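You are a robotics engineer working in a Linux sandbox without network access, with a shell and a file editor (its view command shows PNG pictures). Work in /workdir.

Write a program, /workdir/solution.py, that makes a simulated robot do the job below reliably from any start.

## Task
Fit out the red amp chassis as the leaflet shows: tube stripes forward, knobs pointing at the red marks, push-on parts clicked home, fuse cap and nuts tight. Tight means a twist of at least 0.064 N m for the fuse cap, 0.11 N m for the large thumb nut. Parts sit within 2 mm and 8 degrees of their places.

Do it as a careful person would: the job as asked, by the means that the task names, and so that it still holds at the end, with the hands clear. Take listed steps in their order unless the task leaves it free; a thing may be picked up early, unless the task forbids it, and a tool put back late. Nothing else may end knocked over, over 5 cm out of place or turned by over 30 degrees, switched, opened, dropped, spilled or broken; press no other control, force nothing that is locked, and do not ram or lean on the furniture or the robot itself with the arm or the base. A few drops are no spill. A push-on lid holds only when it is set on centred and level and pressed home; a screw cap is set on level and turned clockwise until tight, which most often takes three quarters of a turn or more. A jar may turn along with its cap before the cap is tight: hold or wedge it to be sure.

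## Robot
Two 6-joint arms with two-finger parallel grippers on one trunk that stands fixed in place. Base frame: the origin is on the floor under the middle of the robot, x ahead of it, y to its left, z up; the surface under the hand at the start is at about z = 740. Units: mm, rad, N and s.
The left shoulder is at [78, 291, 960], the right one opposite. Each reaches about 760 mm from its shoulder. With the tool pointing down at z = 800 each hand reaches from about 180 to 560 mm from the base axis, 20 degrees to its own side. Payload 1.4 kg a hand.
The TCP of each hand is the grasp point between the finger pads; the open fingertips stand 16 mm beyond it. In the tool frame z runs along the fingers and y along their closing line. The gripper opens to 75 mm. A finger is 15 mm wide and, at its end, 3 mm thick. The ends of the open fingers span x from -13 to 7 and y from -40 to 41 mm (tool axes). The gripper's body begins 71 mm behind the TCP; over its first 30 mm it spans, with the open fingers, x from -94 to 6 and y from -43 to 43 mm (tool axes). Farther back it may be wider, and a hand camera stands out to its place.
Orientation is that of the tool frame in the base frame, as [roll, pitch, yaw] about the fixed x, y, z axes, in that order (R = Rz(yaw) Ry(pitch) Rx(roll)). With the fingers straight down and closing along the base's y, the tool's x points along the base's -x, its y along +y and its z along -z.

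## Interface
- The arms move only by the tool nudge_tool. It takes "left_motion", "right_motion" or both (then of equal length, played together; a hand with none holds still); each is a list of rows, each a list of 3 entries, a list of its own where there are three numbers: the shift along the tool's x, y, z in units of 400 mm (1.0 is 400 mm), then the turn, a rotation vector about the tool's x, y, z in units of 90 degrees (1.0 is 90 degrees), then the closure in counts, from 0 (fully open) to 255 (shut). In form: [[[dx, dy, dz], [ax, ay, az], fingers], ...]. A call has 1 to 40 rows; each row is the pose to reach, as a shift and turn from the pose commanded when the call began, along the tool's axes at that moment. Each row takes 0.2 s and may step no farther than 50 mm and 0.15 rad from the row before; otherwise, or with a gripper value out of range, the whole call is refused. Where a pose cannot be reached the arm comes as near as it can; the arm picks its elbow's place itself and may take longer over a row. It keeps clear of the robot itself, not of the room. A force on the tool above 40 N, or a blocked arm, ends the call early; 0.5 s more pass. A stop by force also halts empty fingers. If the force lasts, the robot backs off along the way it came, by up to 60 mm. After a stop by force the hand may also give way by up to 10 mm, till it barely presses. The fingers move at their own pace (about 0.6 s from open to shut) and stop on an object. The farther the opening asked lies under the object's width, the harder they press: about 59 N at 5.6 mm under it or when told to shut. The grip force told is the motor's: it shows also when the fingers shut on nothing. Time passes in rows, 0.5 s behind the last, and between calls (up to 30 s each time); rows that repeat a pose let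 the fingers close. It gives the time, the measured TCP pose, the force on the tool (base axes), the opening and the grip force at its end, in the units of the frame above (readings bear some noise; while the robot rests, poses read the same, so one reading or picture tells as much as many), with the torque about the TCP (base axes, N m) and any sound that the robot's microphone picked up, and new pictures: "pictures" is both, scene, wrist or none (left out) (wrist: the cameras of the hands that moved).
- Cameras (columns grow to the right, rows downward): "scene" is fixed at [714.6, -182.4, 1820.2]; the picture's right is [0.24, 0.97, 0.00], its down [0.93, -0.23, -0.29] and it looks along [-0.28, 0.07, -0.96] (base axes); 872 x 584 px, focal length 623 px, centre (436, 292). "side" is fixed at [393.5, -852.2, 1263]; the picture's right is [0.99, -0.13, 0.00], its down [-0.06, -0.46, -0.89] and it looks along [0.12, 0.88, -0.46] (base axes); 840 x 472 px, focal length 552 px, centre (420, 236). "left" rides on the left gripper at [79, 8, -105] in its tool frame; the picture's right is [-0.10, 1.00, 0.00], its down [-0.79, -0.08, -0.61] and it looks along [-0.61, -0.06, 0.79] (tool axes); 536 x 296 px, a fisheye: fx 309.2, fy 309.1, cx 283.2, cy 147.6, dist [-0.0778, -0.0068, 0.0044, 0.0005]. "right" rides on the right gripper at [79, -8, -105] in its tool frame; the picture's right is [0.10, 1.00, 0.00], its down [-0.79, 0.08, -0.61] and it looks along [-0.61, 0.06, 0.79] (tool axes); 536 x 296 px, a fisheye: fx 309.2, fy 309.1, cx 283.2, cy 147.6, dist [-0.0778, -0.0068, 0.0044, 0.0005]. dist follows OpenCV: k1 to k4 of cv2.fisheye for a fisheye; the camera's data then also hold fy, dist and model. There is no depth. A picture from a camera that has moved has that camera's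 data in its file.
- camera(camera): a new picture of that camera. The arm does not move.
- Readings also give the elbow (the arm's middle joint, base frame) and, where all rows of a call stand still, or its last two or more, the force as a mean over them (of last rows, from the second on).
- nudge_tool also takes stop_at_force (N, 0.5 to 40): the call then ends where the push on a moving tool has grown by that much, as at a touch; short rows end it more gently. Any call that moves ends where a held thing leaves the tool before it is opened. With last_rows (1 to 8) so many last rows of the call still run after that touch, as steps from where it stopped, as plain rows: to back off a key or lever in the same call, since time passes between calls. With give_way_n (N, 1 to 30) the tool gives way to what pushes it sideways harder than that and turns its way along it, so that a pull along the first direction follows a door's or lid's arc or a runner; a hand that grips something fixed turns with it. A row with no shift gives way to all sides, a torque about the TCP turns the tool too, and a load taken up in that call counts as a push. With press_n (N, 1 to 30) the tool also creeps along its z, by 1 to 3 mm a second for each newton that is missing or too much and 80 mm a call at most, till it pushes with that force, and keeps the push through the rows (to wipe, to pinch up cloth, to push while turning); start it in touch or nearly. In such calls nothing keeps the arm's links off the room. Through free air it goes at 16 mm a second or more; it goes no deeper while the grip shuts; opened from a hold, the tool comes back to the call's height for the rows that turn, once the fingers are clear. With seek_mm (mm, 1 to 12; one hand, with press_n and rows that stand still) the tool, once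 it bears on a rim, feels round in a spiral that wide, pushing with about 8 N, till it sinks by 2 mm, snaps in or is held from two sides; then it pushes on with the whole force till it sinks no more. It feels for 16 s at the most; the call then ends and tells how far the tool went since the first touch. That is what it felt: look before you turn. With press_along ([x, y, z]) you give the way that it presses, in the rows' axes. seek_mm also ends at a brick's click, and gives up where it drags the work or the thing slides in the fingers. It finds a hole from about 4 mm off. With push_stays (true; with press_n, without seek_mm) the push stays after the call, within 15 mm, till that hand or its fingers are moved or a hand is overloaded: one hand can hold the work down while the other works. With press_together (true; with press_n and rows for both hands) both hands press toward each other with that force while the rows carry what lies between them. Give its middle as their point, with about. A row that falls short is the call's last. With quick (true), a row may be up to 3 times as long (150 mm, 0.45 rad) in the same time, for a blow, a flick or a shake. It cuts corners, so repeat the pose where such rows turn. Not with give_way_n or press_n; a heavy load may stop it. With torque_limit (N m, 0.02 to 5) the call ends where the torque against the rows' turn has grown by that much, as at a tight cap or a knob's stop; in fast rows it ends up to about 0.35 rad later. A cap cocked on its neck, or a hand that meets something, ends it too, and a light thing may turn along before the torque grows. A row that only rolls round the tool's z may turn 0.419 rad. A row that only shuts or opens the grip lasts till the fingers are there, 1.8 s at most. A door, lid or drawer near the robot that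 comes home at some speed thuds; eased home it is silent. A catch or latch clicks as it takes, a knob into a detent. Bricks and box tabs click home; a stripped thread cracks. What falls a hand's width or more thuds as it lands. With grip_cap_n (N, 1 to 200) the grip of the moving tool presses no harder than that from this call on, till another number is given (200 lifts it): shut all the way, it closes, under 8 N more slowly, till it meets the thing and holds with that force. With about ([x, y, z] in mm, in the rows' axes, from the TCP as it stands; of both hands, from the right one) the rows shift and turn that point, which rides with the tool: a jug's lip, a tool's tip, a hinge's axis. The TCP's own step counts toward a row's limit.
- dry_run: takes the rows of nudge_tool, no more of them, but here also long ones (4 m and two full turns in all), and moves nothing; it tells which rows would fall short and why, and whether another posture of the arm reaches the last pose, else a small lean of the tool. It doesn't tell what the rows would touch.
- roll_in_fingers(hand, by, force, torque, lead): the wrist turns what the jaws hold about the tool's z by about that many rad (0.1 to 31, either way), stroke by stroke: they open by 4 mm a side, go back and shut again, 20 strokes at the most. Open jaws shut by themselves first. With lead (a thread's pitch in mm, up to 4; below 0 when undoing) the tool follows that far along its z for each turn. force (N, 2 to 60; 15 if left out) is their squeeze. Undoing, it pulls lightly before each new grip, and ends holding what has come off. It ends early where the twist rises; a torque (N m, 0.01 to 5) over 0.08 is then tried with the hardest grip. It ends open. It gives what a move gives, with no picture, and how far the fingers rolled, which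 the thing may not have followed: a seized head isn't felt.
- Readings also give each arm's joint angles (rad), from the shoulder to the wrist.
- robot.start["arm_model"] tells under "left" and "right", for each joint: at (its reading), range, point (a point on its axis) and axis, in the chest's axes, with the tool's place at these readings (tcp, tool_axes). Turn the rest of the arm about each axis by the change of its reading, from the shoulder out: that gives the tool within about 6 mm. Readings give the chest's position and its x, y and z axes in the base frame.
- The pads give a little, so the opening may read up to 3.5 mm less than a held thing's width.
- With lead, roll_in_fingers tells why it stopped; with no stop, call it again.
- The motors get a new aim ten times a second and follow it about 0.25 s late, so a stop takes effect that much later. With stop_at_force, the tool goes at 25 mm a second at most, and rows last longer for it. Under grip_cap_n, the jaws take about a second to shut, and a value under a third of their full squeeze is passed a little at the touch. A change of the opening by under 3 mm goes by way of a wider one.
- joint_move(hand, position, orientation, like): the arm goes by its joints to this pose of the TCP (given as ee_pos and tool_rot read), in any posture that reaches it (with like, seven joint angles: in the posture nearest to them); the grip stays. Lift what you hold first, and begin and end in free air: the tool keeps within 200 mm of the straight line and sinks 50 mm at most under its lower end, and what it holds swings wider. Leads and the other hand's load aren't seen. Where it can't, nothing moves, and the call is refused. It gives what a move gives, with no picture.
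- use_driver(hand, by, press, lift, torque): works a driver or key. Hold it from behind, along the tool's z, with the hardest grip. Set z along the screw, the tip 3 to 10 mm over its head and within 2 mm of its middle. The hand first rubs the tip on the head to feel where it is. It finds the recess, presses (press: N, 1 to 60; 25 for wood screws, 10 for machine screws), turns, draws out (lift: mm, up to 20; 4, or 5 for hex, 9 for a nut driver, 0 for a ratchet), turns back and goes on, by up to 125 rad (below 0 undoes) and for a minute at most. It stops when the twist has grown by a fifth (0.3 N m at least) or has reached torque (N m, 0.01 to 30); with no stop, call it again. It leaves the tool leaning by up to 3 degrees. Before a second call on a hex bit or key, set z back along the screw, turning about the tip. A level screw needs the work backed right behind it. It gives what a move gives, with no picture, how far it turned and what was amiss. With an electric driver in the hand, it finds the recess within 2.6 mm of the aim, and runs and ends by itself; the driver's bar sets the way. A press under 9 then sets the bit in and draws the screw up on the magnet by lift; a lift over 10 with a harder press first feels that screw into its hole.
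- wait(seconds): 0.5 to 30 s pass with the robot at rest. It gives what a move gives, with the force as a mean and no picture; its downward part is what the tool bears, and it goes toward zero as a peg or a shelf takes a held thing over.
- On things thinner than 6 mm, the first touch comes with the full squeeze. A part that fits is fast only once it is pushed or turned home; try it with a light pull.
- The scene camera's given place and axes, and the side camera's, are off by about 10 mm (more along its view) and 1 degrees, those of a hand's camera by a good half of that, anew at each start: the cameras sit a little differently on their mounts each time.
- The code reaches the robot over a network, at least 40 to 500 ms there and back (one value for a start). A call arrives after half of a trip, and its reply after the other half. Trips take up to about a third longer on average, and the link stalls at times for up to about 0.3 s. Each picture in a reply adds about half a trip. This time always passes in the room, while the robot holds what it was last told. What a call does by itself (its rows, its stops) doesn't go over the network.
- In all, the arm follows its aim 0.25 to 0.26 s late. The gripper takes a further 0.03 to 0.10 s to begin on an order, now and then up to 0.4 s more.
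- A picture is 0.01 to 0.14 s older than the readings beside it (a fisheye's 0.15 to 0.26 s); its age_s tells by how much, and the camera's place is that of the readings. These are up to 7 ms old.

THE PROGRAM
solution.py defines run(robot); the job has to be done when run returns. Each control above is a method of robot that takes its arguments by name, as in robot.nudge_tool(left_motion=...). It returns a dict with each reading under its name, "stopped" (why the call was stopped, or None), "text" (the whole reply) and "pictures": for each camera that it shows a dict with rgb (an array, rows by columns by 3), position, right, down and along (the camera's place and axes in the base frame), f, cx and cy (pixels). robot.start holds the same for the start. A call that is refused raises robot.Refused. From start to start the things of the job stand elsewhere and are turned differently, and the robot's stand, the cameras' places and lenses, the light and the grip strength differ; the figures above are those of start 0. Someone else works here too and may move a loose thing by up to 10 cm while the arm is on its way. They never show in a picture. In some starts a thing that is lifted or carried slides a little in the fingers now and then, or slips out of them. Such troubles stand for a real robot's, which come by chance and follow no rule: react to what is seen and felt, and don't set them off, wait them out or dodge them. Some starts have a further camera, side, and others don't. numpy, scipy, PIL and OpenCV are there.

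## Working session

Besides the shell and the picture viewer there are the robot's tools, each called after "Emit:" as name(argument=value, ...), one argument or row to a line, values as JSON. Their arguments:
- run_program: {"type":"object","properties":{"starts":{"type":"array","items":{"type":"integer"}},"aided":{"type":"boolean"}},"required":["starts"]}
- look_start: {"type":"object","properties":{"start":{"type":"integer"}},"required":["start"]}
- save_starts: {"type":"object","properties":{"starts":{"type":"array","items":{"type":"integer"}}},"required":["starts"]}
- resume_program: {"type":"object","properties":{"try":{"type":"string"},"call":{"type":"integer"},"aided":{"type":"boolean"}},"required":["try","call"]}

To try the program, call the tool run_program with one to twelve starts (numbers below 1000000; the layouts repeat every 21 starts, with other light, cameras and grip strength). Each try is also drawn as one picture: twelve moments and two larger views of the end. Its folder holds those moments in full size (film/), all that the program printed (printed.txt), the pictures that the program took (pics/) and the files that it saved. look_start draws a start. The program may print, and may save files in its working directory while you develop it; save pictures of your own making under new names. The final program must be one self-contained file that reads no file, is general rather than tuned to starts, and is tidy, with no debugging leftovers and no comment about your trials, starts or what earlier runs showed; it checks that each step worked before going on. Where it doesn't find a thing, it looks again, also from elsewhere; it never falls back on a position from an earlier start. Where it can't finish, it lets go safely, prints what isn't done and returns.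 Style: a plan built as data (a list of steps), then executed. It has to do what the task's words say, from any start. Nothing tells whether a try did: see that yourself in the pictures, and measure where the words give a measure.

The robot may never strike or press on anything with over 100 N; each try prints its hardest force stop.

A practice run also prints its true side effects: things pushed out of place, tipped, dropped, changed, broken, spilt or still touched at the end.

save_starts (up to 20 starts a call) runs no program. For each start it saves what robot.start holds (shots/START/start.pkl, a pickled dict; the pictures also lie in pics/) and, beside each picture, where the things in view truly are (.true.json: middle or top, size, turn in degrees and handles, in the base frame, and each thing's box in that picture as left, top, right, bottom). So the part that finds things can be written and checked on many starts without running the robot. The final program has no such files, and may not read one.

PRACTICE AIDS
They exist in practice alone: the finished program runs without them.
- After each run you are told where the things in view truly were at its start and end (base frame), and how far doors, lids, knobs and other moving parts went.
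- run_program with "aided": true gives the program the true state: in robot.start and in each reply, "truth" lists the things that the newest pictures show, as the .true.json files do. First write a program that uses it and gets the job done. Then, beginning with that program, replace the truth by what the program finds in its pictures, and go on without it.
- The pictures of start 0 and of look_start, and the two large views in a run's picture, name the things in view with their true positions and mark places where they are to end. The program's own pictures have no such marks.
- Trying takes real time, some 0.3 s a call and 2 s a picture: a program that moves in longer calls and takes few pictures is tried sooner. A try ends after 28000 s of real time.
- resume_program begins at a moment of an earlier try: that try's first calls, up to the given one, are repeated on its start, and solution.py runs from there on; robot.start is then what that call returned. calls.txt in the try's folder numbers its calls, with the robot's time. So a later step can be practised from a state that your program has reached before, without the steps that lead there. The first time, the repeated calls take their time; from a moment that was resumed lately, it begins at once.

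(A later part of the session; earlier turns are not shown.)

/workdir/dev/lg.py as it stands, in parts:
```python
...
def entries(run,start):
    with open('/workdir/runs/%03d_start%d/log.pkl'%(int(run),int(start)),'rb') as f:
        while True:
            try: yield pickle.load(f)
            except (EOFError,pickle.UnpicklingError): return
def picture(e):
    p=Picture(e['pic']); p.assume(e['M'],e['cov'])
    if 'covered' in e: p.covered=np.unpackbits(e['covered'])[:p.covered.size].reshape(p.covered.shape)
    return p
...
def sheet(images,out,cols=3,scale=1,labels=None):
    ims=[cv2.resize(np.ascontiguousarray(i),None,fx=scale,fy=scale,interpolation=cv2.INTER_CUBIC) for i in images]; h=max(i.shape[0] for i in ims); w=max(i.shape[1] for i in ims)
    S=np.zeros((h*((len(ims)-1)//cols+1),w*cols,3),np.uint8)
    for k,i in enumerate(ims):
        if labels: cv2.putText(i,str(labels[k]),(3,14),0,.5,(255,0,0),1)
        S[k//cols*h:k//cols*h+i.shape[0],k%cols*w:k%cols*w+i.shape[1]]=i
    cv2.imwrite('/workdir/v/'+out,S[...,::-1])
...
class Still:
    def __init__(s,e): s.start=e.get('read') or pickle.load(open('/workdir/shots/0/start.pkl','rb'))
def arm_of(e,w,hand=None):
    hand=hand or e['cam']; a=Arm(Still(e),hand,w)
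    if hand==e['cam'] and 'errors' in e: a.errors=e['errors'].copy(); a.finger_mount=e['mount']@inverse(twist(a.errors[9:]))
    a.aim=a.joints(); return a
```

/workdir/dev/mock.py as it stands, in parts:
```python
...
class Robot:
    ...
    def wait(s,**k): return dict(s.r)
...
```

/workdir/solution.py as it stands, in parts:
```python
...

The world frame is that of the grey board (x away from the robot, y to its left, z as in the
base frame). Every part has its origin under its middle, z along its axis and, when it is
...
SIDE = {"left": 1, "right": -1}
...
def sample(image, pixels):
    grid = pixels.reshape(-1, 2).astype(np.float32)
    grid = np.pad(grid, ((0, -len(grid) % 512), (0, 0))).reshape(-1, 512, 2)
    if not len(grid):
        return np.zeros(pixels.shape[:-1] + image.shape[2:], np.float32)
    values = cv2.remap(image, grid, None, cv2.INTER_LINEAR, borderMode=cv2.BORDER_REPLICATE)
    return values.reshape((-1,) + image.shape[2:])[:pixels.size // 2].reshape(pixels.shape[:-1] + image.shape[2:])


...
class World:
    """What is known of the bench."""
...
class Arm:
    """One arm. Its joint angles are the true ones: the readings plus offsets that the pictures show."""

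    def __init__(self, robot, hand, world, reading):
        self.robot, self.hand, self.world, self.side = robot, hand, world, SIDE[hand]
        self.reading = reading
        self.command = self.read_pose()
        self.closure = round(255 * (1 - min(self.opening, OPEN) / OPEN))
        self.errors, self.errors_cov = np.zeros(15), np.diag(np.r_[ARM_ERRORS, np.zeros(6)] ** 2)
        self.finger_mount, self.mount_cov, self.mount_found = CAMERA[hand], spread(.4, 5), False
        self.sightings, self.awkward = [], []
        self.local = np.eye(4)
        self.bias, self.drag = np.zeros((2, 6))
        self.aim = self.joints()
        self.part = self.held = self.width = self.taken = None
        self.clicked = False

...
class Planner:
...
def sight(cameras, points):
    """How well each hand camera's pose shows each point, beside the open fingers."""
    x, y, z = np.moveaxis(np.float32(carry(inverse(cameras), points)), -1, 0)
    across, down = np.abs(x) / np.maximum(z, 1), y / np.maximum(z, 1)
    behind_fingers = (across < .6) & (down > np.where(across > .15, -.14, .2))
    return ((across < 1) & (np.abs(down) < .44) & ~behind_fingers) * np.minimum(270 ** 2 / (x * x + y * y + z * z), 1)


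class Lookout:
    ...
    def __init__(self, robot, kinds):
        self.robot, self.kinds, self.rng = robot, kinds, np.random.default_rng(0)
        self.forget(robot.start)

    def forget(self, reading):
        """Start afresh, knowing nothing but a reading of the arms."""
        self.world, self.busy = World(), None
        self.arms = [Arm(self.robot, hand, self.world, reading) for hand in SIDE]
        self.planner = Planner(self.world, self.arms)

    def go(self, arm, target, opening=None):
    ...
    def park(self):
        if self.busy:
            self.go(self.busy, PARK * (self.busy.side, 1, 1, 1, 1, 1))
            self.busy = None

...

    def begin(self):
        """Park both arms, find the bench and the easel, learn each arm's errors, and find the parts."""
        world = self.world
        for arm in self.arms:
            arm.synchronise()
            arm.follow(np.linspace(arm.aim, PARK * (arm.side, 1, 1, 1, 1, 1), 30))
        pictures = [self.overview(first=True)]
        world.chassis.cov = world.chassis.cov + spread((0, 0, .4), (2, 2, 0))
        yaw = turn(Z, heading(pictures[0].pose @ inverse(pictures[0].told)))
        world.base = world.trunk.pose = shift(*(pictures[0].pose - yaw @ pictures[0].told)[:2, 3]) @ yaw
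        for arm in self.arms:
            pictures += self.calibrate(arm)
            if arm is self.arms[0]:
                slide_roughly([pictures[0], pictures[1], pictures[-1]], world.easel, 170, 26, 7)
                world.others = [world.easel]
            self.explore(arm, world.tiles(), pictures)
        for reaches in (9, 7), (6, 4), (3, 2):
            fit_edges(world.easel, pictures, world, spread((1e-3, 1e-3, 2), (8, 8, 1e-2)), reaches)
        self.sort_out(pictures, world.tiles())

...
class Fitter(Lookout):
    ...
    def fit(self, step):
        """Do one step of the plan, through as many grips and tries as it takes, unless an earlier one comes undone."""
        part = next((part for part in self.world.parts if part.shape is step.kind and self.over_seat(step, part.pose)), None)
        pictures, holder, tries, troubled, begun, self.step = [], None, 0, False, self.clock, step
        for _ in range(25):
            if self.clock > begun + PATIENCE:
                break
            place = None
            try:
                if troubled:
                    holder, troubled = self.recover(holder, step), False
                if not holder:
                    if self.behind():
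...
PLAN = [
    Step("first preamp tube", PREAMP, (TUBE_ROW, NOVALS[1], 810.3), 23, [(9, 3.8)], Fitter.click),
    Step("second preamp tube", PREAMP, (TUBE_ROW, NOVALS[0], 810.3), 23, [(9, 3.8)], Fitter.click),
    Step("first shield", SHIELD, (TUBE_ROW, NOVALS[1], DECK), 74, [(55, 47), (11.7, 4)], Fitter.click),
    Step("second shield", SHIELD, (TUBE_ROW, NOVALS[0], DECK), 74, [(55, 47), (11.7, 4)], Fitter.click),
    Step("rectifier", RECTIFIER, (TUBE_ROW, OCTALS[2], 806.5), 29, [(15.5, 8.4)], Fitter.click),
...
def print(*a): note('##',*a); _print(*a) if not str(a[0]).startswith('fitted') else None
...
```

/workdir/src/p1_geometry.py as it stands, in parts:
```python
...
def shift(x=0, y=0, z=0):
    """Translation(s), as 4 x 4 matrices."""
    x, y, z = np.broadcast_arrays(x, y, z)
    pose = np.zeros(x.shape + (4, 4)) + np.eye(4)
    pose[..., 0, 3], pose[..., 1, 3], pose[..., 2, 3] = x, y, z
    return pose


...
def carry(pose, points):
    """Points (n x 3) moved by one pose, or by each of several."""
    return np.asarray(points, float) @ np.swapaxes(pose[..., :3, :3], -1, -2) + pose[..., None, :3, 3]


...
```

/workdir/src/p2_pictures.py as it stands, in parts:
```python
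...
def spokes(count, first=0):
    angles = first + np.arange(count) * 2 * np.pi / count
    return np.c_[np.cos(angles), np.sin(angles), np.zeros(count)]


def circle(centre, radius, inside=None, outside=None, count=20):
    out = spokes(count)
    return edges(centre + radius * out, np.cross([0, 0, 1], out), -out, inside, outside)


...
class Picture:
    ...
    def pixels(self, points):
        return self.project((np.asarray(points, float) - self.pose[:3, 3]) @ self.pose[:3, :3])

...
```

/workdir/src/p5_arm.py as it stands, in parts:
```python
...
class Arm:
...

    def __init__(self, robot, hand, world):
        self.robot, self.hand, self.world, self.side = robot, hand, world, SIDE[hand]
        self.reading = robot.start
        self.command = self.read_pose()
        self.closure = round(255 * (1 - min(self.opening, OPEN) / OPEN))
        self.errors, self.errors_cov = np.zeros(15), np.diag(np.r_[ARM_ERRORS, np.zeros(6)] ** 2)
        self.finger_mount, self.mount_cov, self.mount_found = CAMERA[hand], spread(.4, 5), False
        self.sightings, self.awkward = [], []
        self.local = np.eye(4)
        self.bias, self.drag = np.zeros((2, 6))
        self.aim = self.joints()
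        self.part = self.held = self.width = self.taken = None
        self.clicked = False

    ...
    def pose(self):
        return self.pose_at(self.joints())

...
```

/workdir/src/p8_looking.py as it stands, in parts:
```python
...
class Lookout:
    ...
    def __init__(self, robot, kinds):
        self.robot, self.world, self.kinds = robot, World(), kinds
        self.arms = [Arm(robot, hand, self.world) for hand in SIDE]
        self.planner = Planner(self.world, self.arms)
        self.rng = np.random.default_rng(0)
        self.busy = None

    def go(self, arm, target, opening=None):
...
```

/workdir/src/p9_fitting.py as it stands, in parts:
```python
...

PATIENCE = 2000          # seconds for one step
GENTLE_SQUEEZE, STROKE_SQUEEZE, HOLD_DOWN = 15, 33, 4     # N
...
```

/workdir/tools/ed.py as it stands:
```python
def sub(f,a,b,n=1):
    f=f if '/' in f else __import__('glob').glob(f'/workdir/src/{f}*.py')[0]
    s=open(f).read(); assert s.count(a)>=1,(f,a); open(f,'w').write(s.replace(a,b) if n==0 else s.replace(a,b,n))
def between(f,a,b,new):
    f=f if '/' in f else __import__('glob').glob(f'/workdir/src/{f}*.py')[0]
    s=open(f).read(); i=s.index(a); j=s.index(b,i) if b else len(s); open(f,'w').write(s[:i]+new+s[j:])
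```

```bash
cd /workdir && cat src/p7_finding.py; cat tools/build.py
```

```text
# ---------------------------------------------------------------- finding the parts

COARSE, FINE = 0, 1
WOOD_OVER_BOARD = np.float32([.54, .39, .11])
TINT_BINS = np.array([(-1.8, .15, 22), (-1.5, .05, 52), (-.5, .07, 38)])
CELL = 4                 # mm between the places at which a part is first tried
SCALE = 1.1              # pixels per mm at which a near picture is read


def tinted(tones):
    red, green, blue = np.moveaxis(tones, -1, 0)
    return np.stack([(red + green + blue) / 3, red - green, green - blue], -1)


def solid_corners(solid):
    x, y, z, half_x, half_y, radius, half_z = solid
    rim = radius * spokes(10)[:, :2] if radius else grid(np.linspace(-half_x, half_x, 4), np.linspace(-half_y, half_y, 4))
    return np.vstack([np.c_[rim, np.full(len(rim), way * half_z)] for way in (-1, 1)]) + (x, y, z)


def footprint(picture, bodies, margin=1, above=-np.inf):
    """The pixels that some bodies cover, or those of their solids that reach above a height."""
    mask = np.zeros(picture.rgb.shape[:2], np.uint8)
    for body in bodies:
        seen = inverse(picture.pose) @ body.pose
        for solid in body.shape.solids:
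            if body.pose[Z, 3] + solid[2] + solid[6] < above:
                continue
            corners = carry(seen, solid_corners(solid))
            corners = corners[corners[:, Z] > 10]
            if len(corners) > 2:
                cv2.fillConvexPoly(mask, cv2.convexHull(np.round(picture.project(corners)).astype(np.int32)), 1)
    return cv2.dilate(mask, np.ones((2 * margin + 1,) * 2, np.uint8)) > 0


class Scan:
    """For every pixel of a picture, how much it speaks for an edge in each of 8 directions and for each material."""

    def __init__(self, picture, world, known=(), focus=None, on_deck=False):
        """Known parts and the fixtures do not count; with a focus, only where they stand before that place."""
        if focus is not None:
            picture = picture.shrunk(min(1, SCALE * length(focus - picture.pose[:3, 3]) / picture.focal))
        self.picture, self.bodies = picture, [world.board, world.chassis, *world.others, *known]
        height, width = picture.rgb.shape[:2]
        rough = grid(np.arange(-1, height / 4 + 1), np.arange(-1, width / 4 + 1))[:, ::-1] * 4 + 1.5

        def enlarged(values):
            values = values.reshape(-1, int(np.ceil(width / 4)) + 2, values.shape[-1]).astype(np.float32)
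            return cv2.resize(values, None, fx=4, fy=4)[4:height + 4, 4:width + 4]

        floor = enlarged(picture.hits(rough, BOARD))
        chassis = footprint(picture, [world.chassis], 2)
        deck = chassis & on_deck
        board = on_board(floor) & ~deck
        wood = ~board & ~deck & (np.abs(floor[..., X]) < 250) & (np.abs(floor[..., Y]) < 600)
        visible = (picture.covered == 0) & ~footprint(picture, [world.board], 5, above=800)
        visible &= ~footprint(picture, [world.chassis] * int(on_deck), 2, above=DECK + 3)
        unknown = visible & (deck | ~chassis) & ~footprint(picture, [*world.others, *known], 2)
        bare = unknown & ~footprint(picture, [world.board])
        tints = self.tints(board & bare, wood & bare)
        samples = [board & bare, wood & bare, ~board & (picture.covered == 0), deck & unknown]
        materials = self.material_layers(tints, samples, 2 - 2 * board - wood + deck)
        if focus is not None:
            eye = picture.pose[:3, 3]
            points = eye + picture.rays(rough) * (length(focus - eye) - 10)
            unknown = visible & (enlarged(Solids([world.chassis, *world.others, *known]).block(points, eye)[:, None]) < .1)
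            unknown &= ~footprint(picture, [part for part in known if Solids([part]).distance([focus]) < 40], 2)
        wooden = (tints[..., 1] > .22) & (tints[..., 2] > .3)
        unknown &= ~(footprint(picture, [world.board], 2) & (cv2.dilate(np.uint8(wooden), np.ones((5, 5))) > 0))
        leads = (tints[..., 1] > 1) | (tints[..., 1:] < -.2).all(-1)
        unknown &= ~(wood & (cv2.dilate(np.uint8(leads), np.ones((5, 5))) > 0))
        layers = self.edge_layers(unknown) + materials
        disc = cv2.getStructuringElement(cv2.MORPH_ELLIPSE, (5, 5) if picture.fisheye else (3, 3))
        self.maps = np.zeros((2, len(layers), height, width), np.int8)
        for k, layer in enumerate(layers):
            for level, spreaded in ((COARSE, cv2.dilate(layer, disc) if k < 8 else layer), (FINE, layer)):
                chance = .12 + cv2.blur(spreaded, (21, 21)) if k < 8 else 0
                self.maps[level, k] = np.clip(spreaded - chance, -1, 1) * 100
        seam = cv2.morphologyEx(np.uint8(board | (floor[..., X] < TABLE_EDGE)), cv2.MORPH_GRADIENT, disc) > 0
        self.maps[:, :, seam] = np.minimum(self.maps[:, :, seam], 10)
        self.maps *= unknown

    def edge_layers(self, unknown):
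        across, down = (cv2.Sobel(self.picture.sharp, -1, *order) / 8 for order in ((1, 0), (0, 1)))
        xx, yy, xy = (across * across).sum(-1), (down * down).sum(-1), (across * down).sum(-1)
        strength = np.sqrt(xx + yy)
        noise = np.percentile(strength[unknown], 30) if unknown.any() else 1
        ridge = (strength / (cv2.dilate(strength, np.ones((3, 3))) + .008 + noise)) ** 2
        doubled = np.arctan2(-2 * xy, yy - xx)
        return [(ridge * np.maximum(np.cos(doubled - np.float32(k * np.pi / 4)), 0) ** 2).astype(np.float32) for k in range(8)]

    def tints(self, board, wood):
        floor = np.vstack([self.picture.sharp[board], self.picture.sharp[wood] - WOOD_OVER_BOARD, tone([COLOURS["board"]])])
        return tinted(self.picture.sharp - np.median(floor, 0))

    def material_layers(self, tints, samples, grounds):
        """How much likelier each pixel is for each material than for its ground: the board, the table, what lies beyond or the deck."""
        first, step, count = TINT_BINS.T
        shape = tuple(count.astype(int))
        bins = np.ravel_multi_index(np.moveaxis(((tints - first) / step).astype(int), -1, 0), shape, mode="clip")
        usual = np.array([gaussian_filter(np.bincount(bins[region], minlength=np.prod(shape)).reshape(shape) * 1., .8).ravel()
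                          for region in samples])
        usual[1] += 300 * usual[2] / (usual[2].sum() + 1)
        usual = usual / (usual.sum(1, keepdims=True) + 1) + 1e-5
        centres, layers = (grid(*map(np.arange, shape)) + .5) * step + first, []

        def density(mean, deviation):
            return np.exp(-(((centres - mean) / deviation) ** 2).sum(-1) / 2) * np.prod(step / deviation) / 15.75

        light = self.picture.sharp.mean(-1)
        glitter = np.minimum(cv2.morphologyEx(light, cv2.MORPH_GRADIENT, np.ones((5, 5))) / .5, 1) ** 2
        for name, (mean, deviation) in MATERIALS.items():
            means = mean + np.outer((0, 1, 1, 1), tinted(WOOD_OVER_BOARD))[:, None] * MIRRORING.get(name, 0)
            likely = density(means, deviation)
            likely = .8 * likely + .2 * density(*HIGHLIGHT) if name in MIRRORING else likely
            layer = (np.minimum(np.log(.35 + .65 * likely / usual), 2) / 2).astype(np.float32)[grounds, bins]
            layers.append((np.maximum(layer, 0) + .5) * glitter - .4 if name == "chrome" else layer)
        return layers + [np.minimum(2.6 * cv2.morphologyEx(light, cv2.MORPH_TOPHAT, np.ones((5, 5))) - .3, 1)]

    def explain(self, body):
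        """Let the pixels of a body count no longer."""
        self.maps[:, :, footprint(self.picture, [body])] = 0
        self.bodies = [*self.bodies, body]

    def score(self, kind, poses, offsets, level):
        """The evidence for a kind of part at each pose, moved by each offset."""
        picture, count = self.picture, 56 + 90 * (kind is GUARD)
        middles = carry(poses, [kind.middle])
        local = carry(inverse(picture.pose), middles[:, 0])
        centres = picture.project(local)
        scores = np.zeros((len(poses), offsets.shape[-2]), np.float32)
        near = np.flatnonzero((np.abs(centres - picture.size / 2) < picture.size / 2 + 15).all(-1) & (local[:, Z] > 40)
                              & ((length(local) < 520) | (not picture.fisheye)))
        if not len(near):
            return scores
        seen = (inverse(picture.pose) @ poses[near]).astype(np.float32)
        points, directions, sizes, materials = kind.features(inverse(seen)[:, :3, 3])
        scale = np.minimum(picture.focal / length(local[near]), 1.6)[:, None]
        weights = np.cumsum(sizes * np.where(materials == EDGE, scale / 4, scale ** 2 / 50) + 1e-6, 1)
        rows = np.arange(len(near))[:, None]
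        chosen = np.searchsorted((weights / weights[:, -1:] + rows).ravel(), (np.arange(count) + .5) / count + rows) - rows * len(materials)
        points, directions, materials = carry(seen, points[rows, chosen]), directions[rows, chosen], materials[chosen]
        pixels = picture.project(points)
        ahead = picture.project(points + directions @ np.swapaxes(seen[:, :3, :3], 1, 2)) - pixels
        layers = np.where(materials == EDGE, np.round(np.arctan2(ahead[..., 1], ahead[..., 0]) * 8 / np.pi).astype(int) % 8,
                          8 + materials)
        _, height, width = self.maps[level].shape
        index = (layers * height * width + np.round(pixels).astype(int) @ (1, width)).astype(np.int32)
        index[((pixels < 0) | (pixels > picture.size - 1)).any(-1)] = 2 ** 30
        moves = picture.pixels(middles[near] + np.broadcast_to(offsets, scores.shape + (3,))[near]) - centres[near, None]
        moves = (np.round(moves).astype(int) @ (1, width)).astype(np.int32)
        self.maps[level, -1, -1, -1] = 0
        values = self.maps[level].take(index[:, :, None] + moves[:, None], mode="clip")
        scores[near] = values.sum(1, dtype=np.int16) * weights[:, -1:] / (100 * count)
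        return scores


def total_score(scans, kind, poses, offsets=np.zeros((1, 3)), level=FINE):
    offsets = np.broadcast_to(offsets, (len(poses),) + offsets.shape[-2:])
    return np.vstack([sum(scan.score(kind, poses[k:k + 400], offsets[k:k + 400], level) for scan in scans)
                      for k in range(0, len(poses), 400)])


def attitudes(kind, leaning):
    """The ways in which a part may stand or lie, or a small one lean, with its middle at the origin."""
    poses = [framed(axes, (0, 0, 0)) for axes in Rotation.random(400, 0).as_matrix() if leaning and kind.extent < 35 and abs(axes[Z, Z]) < .98]
    for tilt in {*kind.tilts, *kind.rolls}:
        if tilt % 180 == 0:
            headings, spins = [0], np.arange(-90, 90, 5) if kind is GUARD else np.arange(0, 360, 20 if kind.block else 360)
        else:
            headings, spins = np.arange(0, 360, 15 if kind.height > 50 else 30), kind.rolls.get(tilt, [0])
        poses += [turn(Z, angle * DEG) @ turn(Y, tilt * DEG) @ turn(Z, spin * DEG) for angle in headings for spin in spins]
    return np.array(poses) @ shift(*-kind.middle)


def promise(scans, tiles):
    """For each material, how strongly the pictures agree on it somewhere over each square."""
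    offsets = grid(*[np.arange(-14, 15, 4)] * 2, [8, 18, 30])
    cells = on_floor(tiles[:, None] + offsets * (1, 1, 0)) + offsets * (0, 0, 1)
    total = np.zeros((len(MATERIALS),) + cells.shape[:2], np.float32)
    for scan in scans:
        picture = scan.picture
        local = carry(inverse(picture.pose), cells)
        pixels = picture.project(local)
        seen = picture.shows(pixels) & (local[..., Z] > 40) & ((length(local) < 520) | (not picture.fisheye))
        columns, rows = np.round(pixels[seen]).astype(int).T
        for k, layer in enumerate(scan.maps[FINE, 8:-1]):
            total[k, seen] += cv2.blur(layer.astype(np.float32), (5, 5) if picture.fisheye else (3, 3))[rows, columns]
    return total.max(-1)


def polish(scans, kind, poses, rng):
    """Better poses near the given ones, and their scores. Only long parts and toppled knobs may lean."""
    rows, tilts = np.arange(len(poses)), poses[:, Z, Z]
    level_ones = (np.abs(tilts) > .99) | (kind.height < 50 and kind is not KNOB)
    for level, swing, step in ((COARSE, 8, 2.5), (COARSE, 6, 1.5), (FINE, 4, 1.2), (FINE, 2.5, .8), (FINE, 1.5, .7)):
        turns = rng.normal(size=(len(poses), 12, 6)) * swing * DEG * (1, 1, 1, 0, 0, 0) * np.clip(60 / kind.extent, .3, 2)
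        turns[:, 0] = turns[level_ones, :, :2] = 0
        middles = shift(*carry(poses, [kind.middle])[:, 0].T)[:, None]
        trials = put_down(kind, about(middles, twist(turns)) @ poses[:, None])
        offsets = grid(*[np.arange(-2, 3) * step] * 2, [0])
        scores = total_score(scans, kind, trials.reshape(-1, 4, 4), offsets, level).reshape(len(poses), 12, -1)
        scores = (scores - NEVER * (np.abs(trials[..., Z, Z] - tilts[:, None]) > .3)[..., None]).reshape(len(poses), -1)
        trial, offset = np.divmod(scores.argmax(1), len(offsets))
        poses = shift(*offsets[offset].T) @ trials[rows, trial]
    return poses, scores.max(1)


def roominess(kind, poses, bodies):
    """From 1 where a part has room at a pose, down to 0 where its middle would be inside something else."""
    gaps = Solids(bodies).distance(carry(poses, [kind.middle])[:, 0])
    return np.clip((gaps + 1) / min(kind.radius or kind.height, kind.height / 2), in_holder(kind, poses), 1)


def plausibility(kind, poses, bodies):
    """How much the evidence for each pose counts: less if it is toppled or has no room."""
    return np.where(upright(poses), 1, kind.toppled) * roominess(kind, poses, bodies)


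def candidates(scans, kind, ways, tiles, seeds, rng, count):
    """The likeliest poses of a kind of part on some squares of the bench, and their scores."""
    ways = shift(z=kind.holders[2] * (kind is GUARD) - carry(ways, kind.hull)[..., Z].min(1)) @ ways
    poses = (shift(*tiles.T)[:, None] @ ways).reshape(-1, 4, 4)
    offsets = np.zeros((len(tiles), 1, 3)) + grid(*[np.arange(-TILE / 2, TILE / 2, CELL) + CELL / 2] * 2, [0])
    offsets[..., Z] = floor_under(tiles[:, None] + offsets) - tiles[:, None, Z]
    offsets = np.repeat(offsets, len(ways), 0)
    scores = total_score(scans, kind, poses, offsets, COARSE)
    poses = shift(*offsets[np.arange(len(poses)), scores.argmax(1)].T) @ poses
    scores, middles, chosen = scores.max(1) * plausibility(kind, poses, scans[0].bodies), carry(poses, [kind.middle])[:, 0], []
    for _ in range(count):
        best = scores.argmax()
        chosen.append(best)
        apart = length(middles - middles[best])
        alike = (poses[:, :3, Z] @ poses[best, :3, Z] > .7) & ((poses[:, :3, X] @ poses[best, :3, X] > .5) | (not kind.block))
        scores[(apart < kind.height / 4 + 10) & alike] = -NEVER
        scores[apart < 25] *= .85
    seeds = [*seeds, put_down(kind, shift(*middles[chosen[0], :2], tiles[0, Z]))]
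    return polish(scans, kind, np.array([*poses[chosen], *seeds]), rng)


def find_parts(scans, wanted, tiles, guesses, leaning, strictness=.6):
    """Explain the pictures by the wanted kinds of part, the clearest first; places where parts were guessed go first."""
    wanted, found, rng = list(wanted), [], np.random.default_rng(0)

    def merit(kind, poses, scores):
        places = np.array([guess.middle for guess in guesses if guess.shape is kind] + [(0, 0, 0)])
        apart = length(carry(poses, [kind.middle]) - places).min(1)
        return scores * plausibility(kind, poses, scans[0].bodies) * (1 + .4 * np.exp(-(apart / 9) ** 2))

    for lap in range(1, 5):
        pool, promises = {}, promise(scans, tiles)
        for kind in dict.fromkeys(wanted):
            order = np.argsort(-promises[kind.materials].max(0))[:int(6 + kind.extent // 15) * (1 + wanted.count(kind)) * lap]
            seeds = [guess.pose for guess in guesses if guess.shape is kind]
            seeds += [put_down(kind, shift(*place)) for place in kind.holders[0] if length(tiles[:, :2] - place).min() < TILE]
            pool[kind] = candidates(scans, kind, attitudes(kind, leaning or lap == 2), tiles[order], seeds, rng, 4 + 3 * wanted.count(kind))
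        fresh = {kind: scores.copy() for kind, (_, scores) in pool.items()}
        before = len(found)
        while pool:
            merits = {kind: merit(kind, *pool[kind]) for kind in pool}
            kind = max(merits, key=lambda kind: merits[kind].max())
            best = merits[kind].argmax()
            pose, score = pool[kind][0][best], pool[kind][1][best]
            if min(score, 2 * merits[kind][best]) < strictness * kind.least or score < .5 * fresh[kind][best]:
                del pool[kind]
                continue
            found.append(Part(kind, pose, None, score * roominess(kind, pose[None], scans[0].bodies)[0]))
            wanted.remove(kind)
            for scan in scans:
                scan.explain(found[-1])
            pool = {kind: (poses, total_score(scans, kind, poses)[:, 0]) for kind, (poses, _) in pool.items() if kind in wanted}
        if not wanted or len(found) == before and (lap > 2 or len(tiles) < 20):
            break
    return found


def resting_spread(part, sway, slide, sink):
    """The covariance of a resting part's pose that may be off by sway degrees, by slide mm sideways and by sink mm in height."""
    lean = .2 if abs(part.pose[Z, Z]) > .999 or levelled(part.shape, part.pose) is not part.pose else .7 * sway
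    return recast(spread((lean, lean, sway), (slide, slide, sink)), inverse(part.pose) @ shift(*part.middle))


def best_near(scans, kind, pose, cov):
    """The pose that the scans speak for most, given an expected one and its covariance, and its score."""
    rng, root = np.random.default_rng(0), np.linalg.cholesky(cov)
    draws = np.vstack([np.zeros(6), rng.normal(size=(700, 6))])
    for level, scatter in (COARSE, .5), (COARSE, .3), (FINE, .15), (FINE, 0):
        poses = pose @ twist(draws @ root.T)
        scores = total_score(scans, kind, poses, level=level)[:, 0]
        order = np.argsort((draws ** 2).sum(1) * kind.least / 20 - scores)[:8]
        draws = np.vstack([draws[order], np.repeat(draws[order], 30, 0) + scatter * rng.normal(size=(240, 6))])
    return poses[order[0]], scores[order[0]]


def fit_edges(body, pictures, world, cov, reaches=(4, 3, 2, 2)):
    body.cov = cov
    for picture in map(copy.copy, pictures):
        picture.assume(picture.pose, picture.cov + spread(.05, .2))
        adjust(picture, [body], reaches, world.hidden)


def refine(part, pictures, world, cov):
    """Fit a part's pose to its edges, and read its marks."""
    fit_edges(part, pictures, world, cov)
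    evidence = 0
    for picture in map(copy.copy, pictures if len(part.odds) > 1 else []):
        picture.assume(picture.pose, spread(.05, .7))
        adjust(picture, [Body(part.shape, part.pose, spread(1e-3, 1e-2))], (3, 2, 2))
        evidence = evidence + mark_evidence(part, picture, world)
    part.weigh(evidence)


def mark_places(part, eyes):
    """For each variant, points on a tube's stripe or round a shield's hole and beside them, and how well each eye would see them."""
    kind, poses = part.shape, part.pose @ part.shape.variants
    if kind.hole:
        points, normal = np.array([(kind.hole + out) * spokes(12) + (0, 0, kind.height) for out in (-1.8, 1.8, 5)]), poses[:, :3, Z]
    else:
        low, high, radius = kind.stripe
        points = np.array([[(-radius * np.cos(angle), radius * np.sin(angle), z) for z in np.linspace(low + 2, high - 2, 12)]
                           for angle in np.array([0, -2.9, 2.9]) / radius])
        normal = -poses[:, :3, X]
    points = carry(poses[:, None], points)
    views = unit(eyes[..., None, :] - points[:, 0].mean(1))
    clarity = np.clip(((views * normal).sum(-1) - (.25 if kind.hole else .45)) / .3, 0, 1)
    return points, clarity * np.clip(views[..., Z] / .4, .3 if kind is PREAMP else 1, 1)


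def mark_evidence(part, picture, world):
    """For each variant of a part's pose, the log odds that the picture gives it."""
    eye = picture.pose[:3, 3]
    points, clarity = mark_places(part, eye)
    pixels = picture.pixels(points)
    seen = picture.shows(pixels).all(1) & (clarity > 0)[:, None]
    seen[seen] = ~world.hidden(points[:, 0][seen], eye, part)
    colour, share, full, lowest = part.shape.marking
    mark, beside, other = np.moveaxis(sample(picture.sharp, pixels) @ np.float32(colour), 1, 0)
    contrast = np.abs(mark - beside) - np.abs(other - beside) if part.shape.hole else mark - np.maximum(beside, other)
    contrast = np.sort(np.where(seen, contrast, np.inf), 1)[np.arange(len(seen)), (seen.sum(1) * share).astype(int)]
    contrast = np.nan_to_num(contrast, posinf=0) / full
    return clarity * (seen.mean(1) > .4) * np.clip(lowest + (6 - lowest) * contrast, lowest, 6 + np.maximum(contrast, 0))
"""build.py [extra.py]: concatenate src/p*.py (+ an experiment) into solution.py"""
import glob,sys
parts=[open(f).read().rstrip('\n') for f in sorted(glob.glob('/workdir/src/p*.py'))]
open('/workdir/dev/core.py','w').write('\n\n\n'.join(parts)+'\n')
parts+=[open(f).read().rstrip('\n') for f in sys.argv[1:]]
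open('/workdir/solution.py','w').write('\n\n\n'.join(parts)+'\n')
```

```bash
cd /workdir && python3 tools/build.py && cd dev && cat > j12.py <<'E'
from lg import *
ims=[];labels=[];full=[]
for run,s in (30,428),(30,449),(29,344),(29,365),(29,386),(29,407):
    for e in entries(run,s):
        if e['tag'].endswith('pick/look') and 'M' in e:
            p=picture(e); pose=shift(126,-166,740); c=p.pixels([(126,-166,749.5)])[0]; K=8; R=26
            x0,y0=int(c[0])-R,int(c[1])-R; rgb=np.pad(p.rgb,((R,R),(R,R),(0,0)))[y0+R:y0+3*R,x0+R:x0+3*R]
            im=cv2.resize(rgb,None,fx=K,fy=K,interpolation=cv2.INTER_CUBIC)
            for z,r in (14,8.5),(7,8.5),(19,.1):
                for u in p.pixels(carry(pose,r*spokes(16)+(0,0,z))): cv2.circle(im,tuple(((u-(x0,y0)+.5)*K).astype(int).tolist()),2,(255,0,255),-1)
            ims.append(im); labels.append('%d eye%s sd%s'%(s,p.pose[:3,3].round(),np.sqrt(np.diag(p.cov))[3:])); full.append(p.rgb); break
sheet(ims,'j12.png',3,1,labels); sheet(full[:2],'j12b.png',2,1)
E
timeout 100 python3 j12.py; for s in runs/029_start{344,365,386,407}; do awk '/==== step 11/,0' ../$s/trace.txt | grep -v "near " | cut -c1-140 | sed -n 6,20p | grep "pick\|refined fit\|##\|shut"; done
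```

```text
  65  140s plan pick right cost 41.4 final False width 20 FETCH grasp at [-5.8 -4.9 22.8] pick pitch 40
  68  152s    settled pick 0.2deg [-0.6  0.6 -1.6]
  69  152s   pic 32 right fit/pick moved 0.0deg 0.0mm hand [0. 0. 0.] chassis [0.  0.1] 0.0
  69  152s ## pilot jewel: it is no longer where it was
  74  160s ## pilot jewel: no way to take the jewel
  79  166s ## pilot jewel: no way to take the jewel
  65  162s plan pick right cost 44.4 final False width 20 FETCH grasp at [-5.  -5.6 22.7] pick pitch 40
  68  172s    settled pick 0.2deg [0.5 0.6 1.1]
  70  172s   pic 33 right fit/pick moved 0.2deg 0.9mm hand [-0.2 -1.2 -0.4] chassis [-0.1  0.1] 0.0
  70  172s     refined fit jewel[ 126.5 -166.2  749.3] t0 y6 | true-est [-0.5  0.2 -0.3] t0 y-137
  71  176s    slid pick [-5.7  2.2 -7.6]
  74  183s    settled pick 0.8deg [-1.9  1.1 -2.8]
  75  185s    shut 45 N open 0.0
  77  189s ## pilot jewel: it did not come up in the fingers
  65  143s plan pick right cost 49.0 final False width 20 FETCH grasp at [-6.1 -3.8 23. ] pick pitch 39
  68  151s    settled pick 0.3deg [-0.6  0.2 -1.3]
  69  151s   pic 32 right fit/pick moved 0.1deg 0.6mm hand [-0.2 -0.8 -0.3] chassis [0.6 0.1] -0.0
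  69  151s     refined fit jewel[ 126.7 -166.8  749.3] t0 y21 | true-est [-0.7  0.8 -0.3] t0 y-137
  70  154s    slid pick [-10.4   0.9 -14.8]
  73  161s    settled pick 1.0deg [-3.9  0.5 -5.2]
  74  162s    shut 45 N open 0.0
  76  166s ## pilot jewel: it did not come up in the fingers
  83  178s plan pick right cost 24.9 final False width 20 FETCH grasp at [  6.1 -10.6  16.5] pick pitch 45
  64  144s plan pick right cost 44.7 final False width 20 FETCH grasp at [-2.4 -7.2 22.7] pick pitch 40
  67  155s    settled pick 0.4deg [1.6 0.  1.2]
  68  155s   pic 31 right fit/pick moved 0.0deg 0.0mm hand [ 0.  0. -0.] chassis [-0.   0.2] 0.0
  68  155s     refined fit jewel[ 129.9 -165.5  750.9] t0 y-17 | true-est [-3.9 -0.5 -1.9] t0 y-137
  69  157s    slid pick [ -6.    1.5 -13.8]
  70  158s    !! pick/settle/shake [] stopped in row 3 (right hand): the force on the tool passed its limit at 40 N (the readings are from a
  70  158s ## pilot jewel: stopped in row 3 (right hand): the force on the tool passed its limit at 40 N (the readings are from after the st
  75  168s ## pilot jewel: no way to take the jewel
```

View /workdir/v/j12.png

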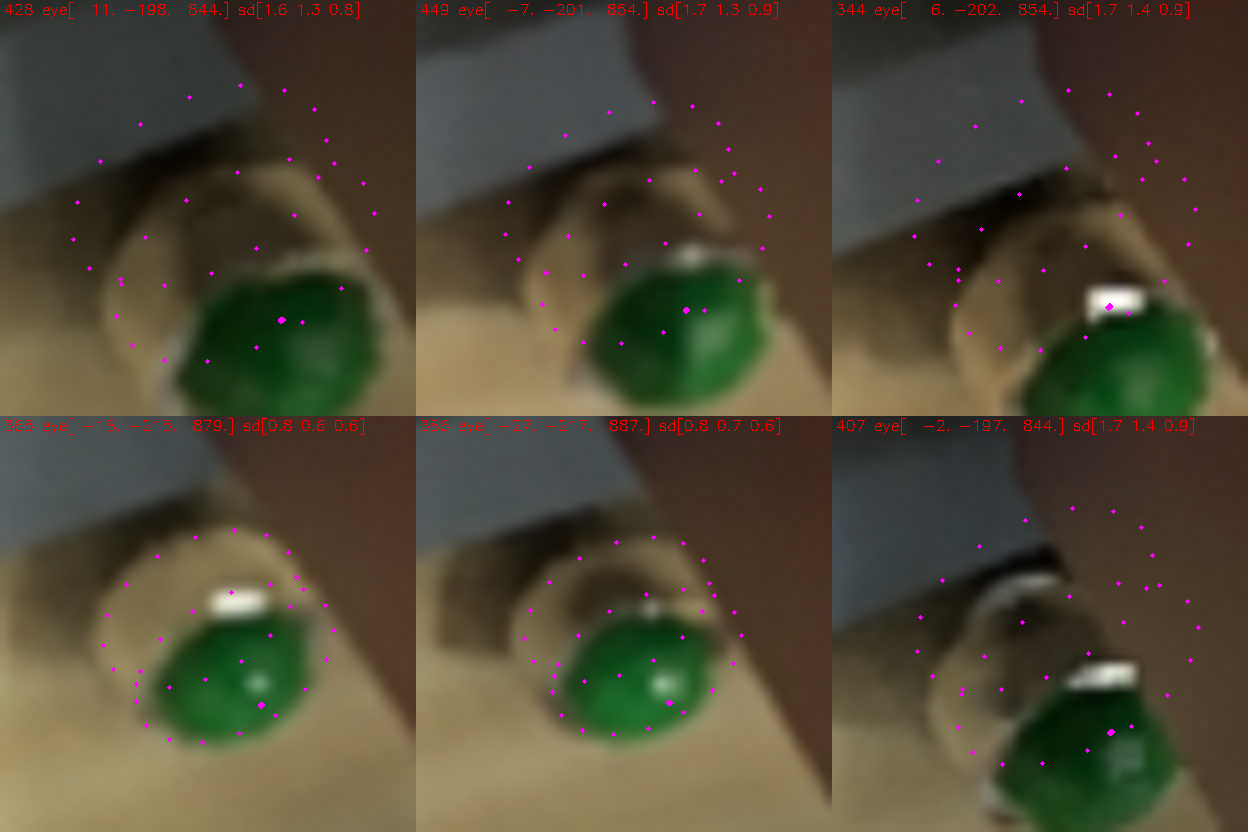

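```bash
cd /workdir && cat > /tmp/e.py <<'E'
from ed import *
sub('p5','''    def __init__(self, robot, hand, world):
        self.robot, self.hand, self.world, self.side = robot, hand, world, SIDE[hand]
        self.reading = robot.start
''','''    def __init__(self, robot, hand, world, reading):
        self.robot, self.hand, self.world, self.side = robot, hand, world, SIDE[hand]
        self.reading = reading
''')
sub('p8','''        self.robot, self.world, self.kinds = robot, World(), kinds
        self.arms = [Arm(robot, hand, self.world) for hand in SIDE]
        self.planner = Planner(self.world, self.arms)
        self.rng = np.random.default_rng(0)
        self.busy = None
''','''        self.robot, self.kinds, self.rng = robot, kinds, np.random.default_rng(0)
        self.forget(robot.start)

    def forget(self, reading):
        """Start afresh, knowing nothing but a reading of the arms."""
        self.world, self.busy, self.scene_pose = World(), None, None
        self.arms = [Arm(self.robot, hand, self.world, reading) for hand in SIDE]
        self.planner = Planner(self.world, self.arms)
''')
sub('p8','''    def begin(self):
        """Park both arms,''','''    def begin(self):
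        """Survey the bench, and do so once more if that goes wrong."""
        try:
            self.survey()
        except (Lost, Trouble) as trouble:
            print(f"survey: {trouble}")
            with suppress(Trouble):
                self.park()
            self.forget(self.robot.wait(seconds=.5))
            self.survey()

    def survey(self):
        """Park both arms,''')
sub('p9','for _ in range(25):','for _ in range(MOST_GRIPS):')
sub('p9','PATIENCE = 2000          # seconds for one step','PATIENCE, MOST_GRIPS = 2000, 40     # seconds and grips for one step')
sub('p2','''    grid = pixels.reshape(-1, 2).astype(np.float32)
    grid = np.pad(grid, ((0, -len(grid) % 512), (0, 0))).reshape(-1, 512, 2)
    if not len(grid):''','''    places = pixels.reshape(-1, 2).astype(np.float32)
    places = np.pad(places, ((0, -len(places) % 512), (0, 0))).reshape(-1, 512, 2)
    if not len(places):''')
sub('p2','cv2.remap(image, grid, None','cv2.remap(image, places, None')
sub('p1','''The world frame is that''','''The job is the list PLAN at the end of this file. The program surveys the bench with the scene
camera and both hand cameras, then for each step finds the part, takes it (standing it up first
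if it lies), feels it into its seat, fastens it and checks the result by sound, twist and sight.

The world frame is that''')
E
PYTHONPATH=tools python3 /tmp/e.py; sed -i 's/a=Arm(Still(e),hand,w)/a=Arm(Still(e),hand,w,Still(e).start)/' dev/lg.py; python3 tools/build.py; cp solution.py /tmp/before_wrap.py; python3 -c "import black" 2>&1; python3 -m pyflakes solution.py 2>&1 | head -3; awk 'length>130 {print FILENAME":"FNR":"$0}' src/*.py | sed 's/^src\/\(p[0-9]\)[a-z_]*.py/\1/' | cut -c1-40
```

```text
Traceback (most recent call last):
  File "<string>", line 1, in <module>
    import black
ModuleNotFoundError: No module named 'black'
python3.13: No module named pyflakes
p2:68:        small.focal, small.centre,
p3:35:    parts += [straight((-90, side 
p3:40:        parts += [edges((TUBE_ROW,
p3:139:    marking: tuple = (GREY, .25, 
p3:244:        sizes = features[..., 6] 
p3:260:              [(7.5, 10), (43, 10
p3:261:POWER = Kind("power tube", OCTAL_
p3:263:             [(14.5, 16), (35, 15
p3:264:RECTIFIER = Kind("rectifier", OCT
p3:267:                 [(14.5, 16), (35
p3:269:              [(0, 13.3), (66, 13
p3:271:            [(0, 10.5)], [Grip((3
p3:274:            lines=[((0, 0), (16, 
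p3:277:JEWEL = Kind("jewel", [(0, 0, "ch
p3:279:             [(0, 3.5), (7, 8.5),
p3:284:           [(4, 10), (11, 9.8), (
p3:287:             lines=[((-15, y), (1
p4:195:            self.shaken = sorted(
p5:73:        return np.minimum(solids.c
p6:95:        costs = np.where((slack > 
p6:98:        checks = [(Solids([world.f
p6:125:        merit = np.minimum(room, 
p6:147:        """Where the part may be 
p6:154:            tables = np.concatena
p6:156:            extras = np.add.outer
p6:174:            if regrasps and min(m
p6:191:        """The grasps, widths and
p6:202:        costs += 6 * np.sin(2 * s
p6:203:        costs += (aside / 1.5) **
p6:237:                costs = goal.rate
p6:279:                     np.array([go
p6:309:        gaps = [self.world.solids
p7:97:        """How much likelier each 
p7:141:        chosen = np.searchsorted(
p7:166:    poses = [framed(axes, (0, 0, 
p7:256:            pool[kind] = candidat
p7:314:    """For each variant, points o
p7:317:        points, normal = np.array
p8:35:        """Take an arm to a pose o
p8:187:        self.take_in(find_parts(s
p8:277:        near = [other for other i
p8:284:            same = min((other for
p8:303:        regions = [world.tiles(pa
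p8:304:        regions += [world.tiles()
p9:222:            stops = [(before, lev
p9:342:            cov = recast(spread((
```

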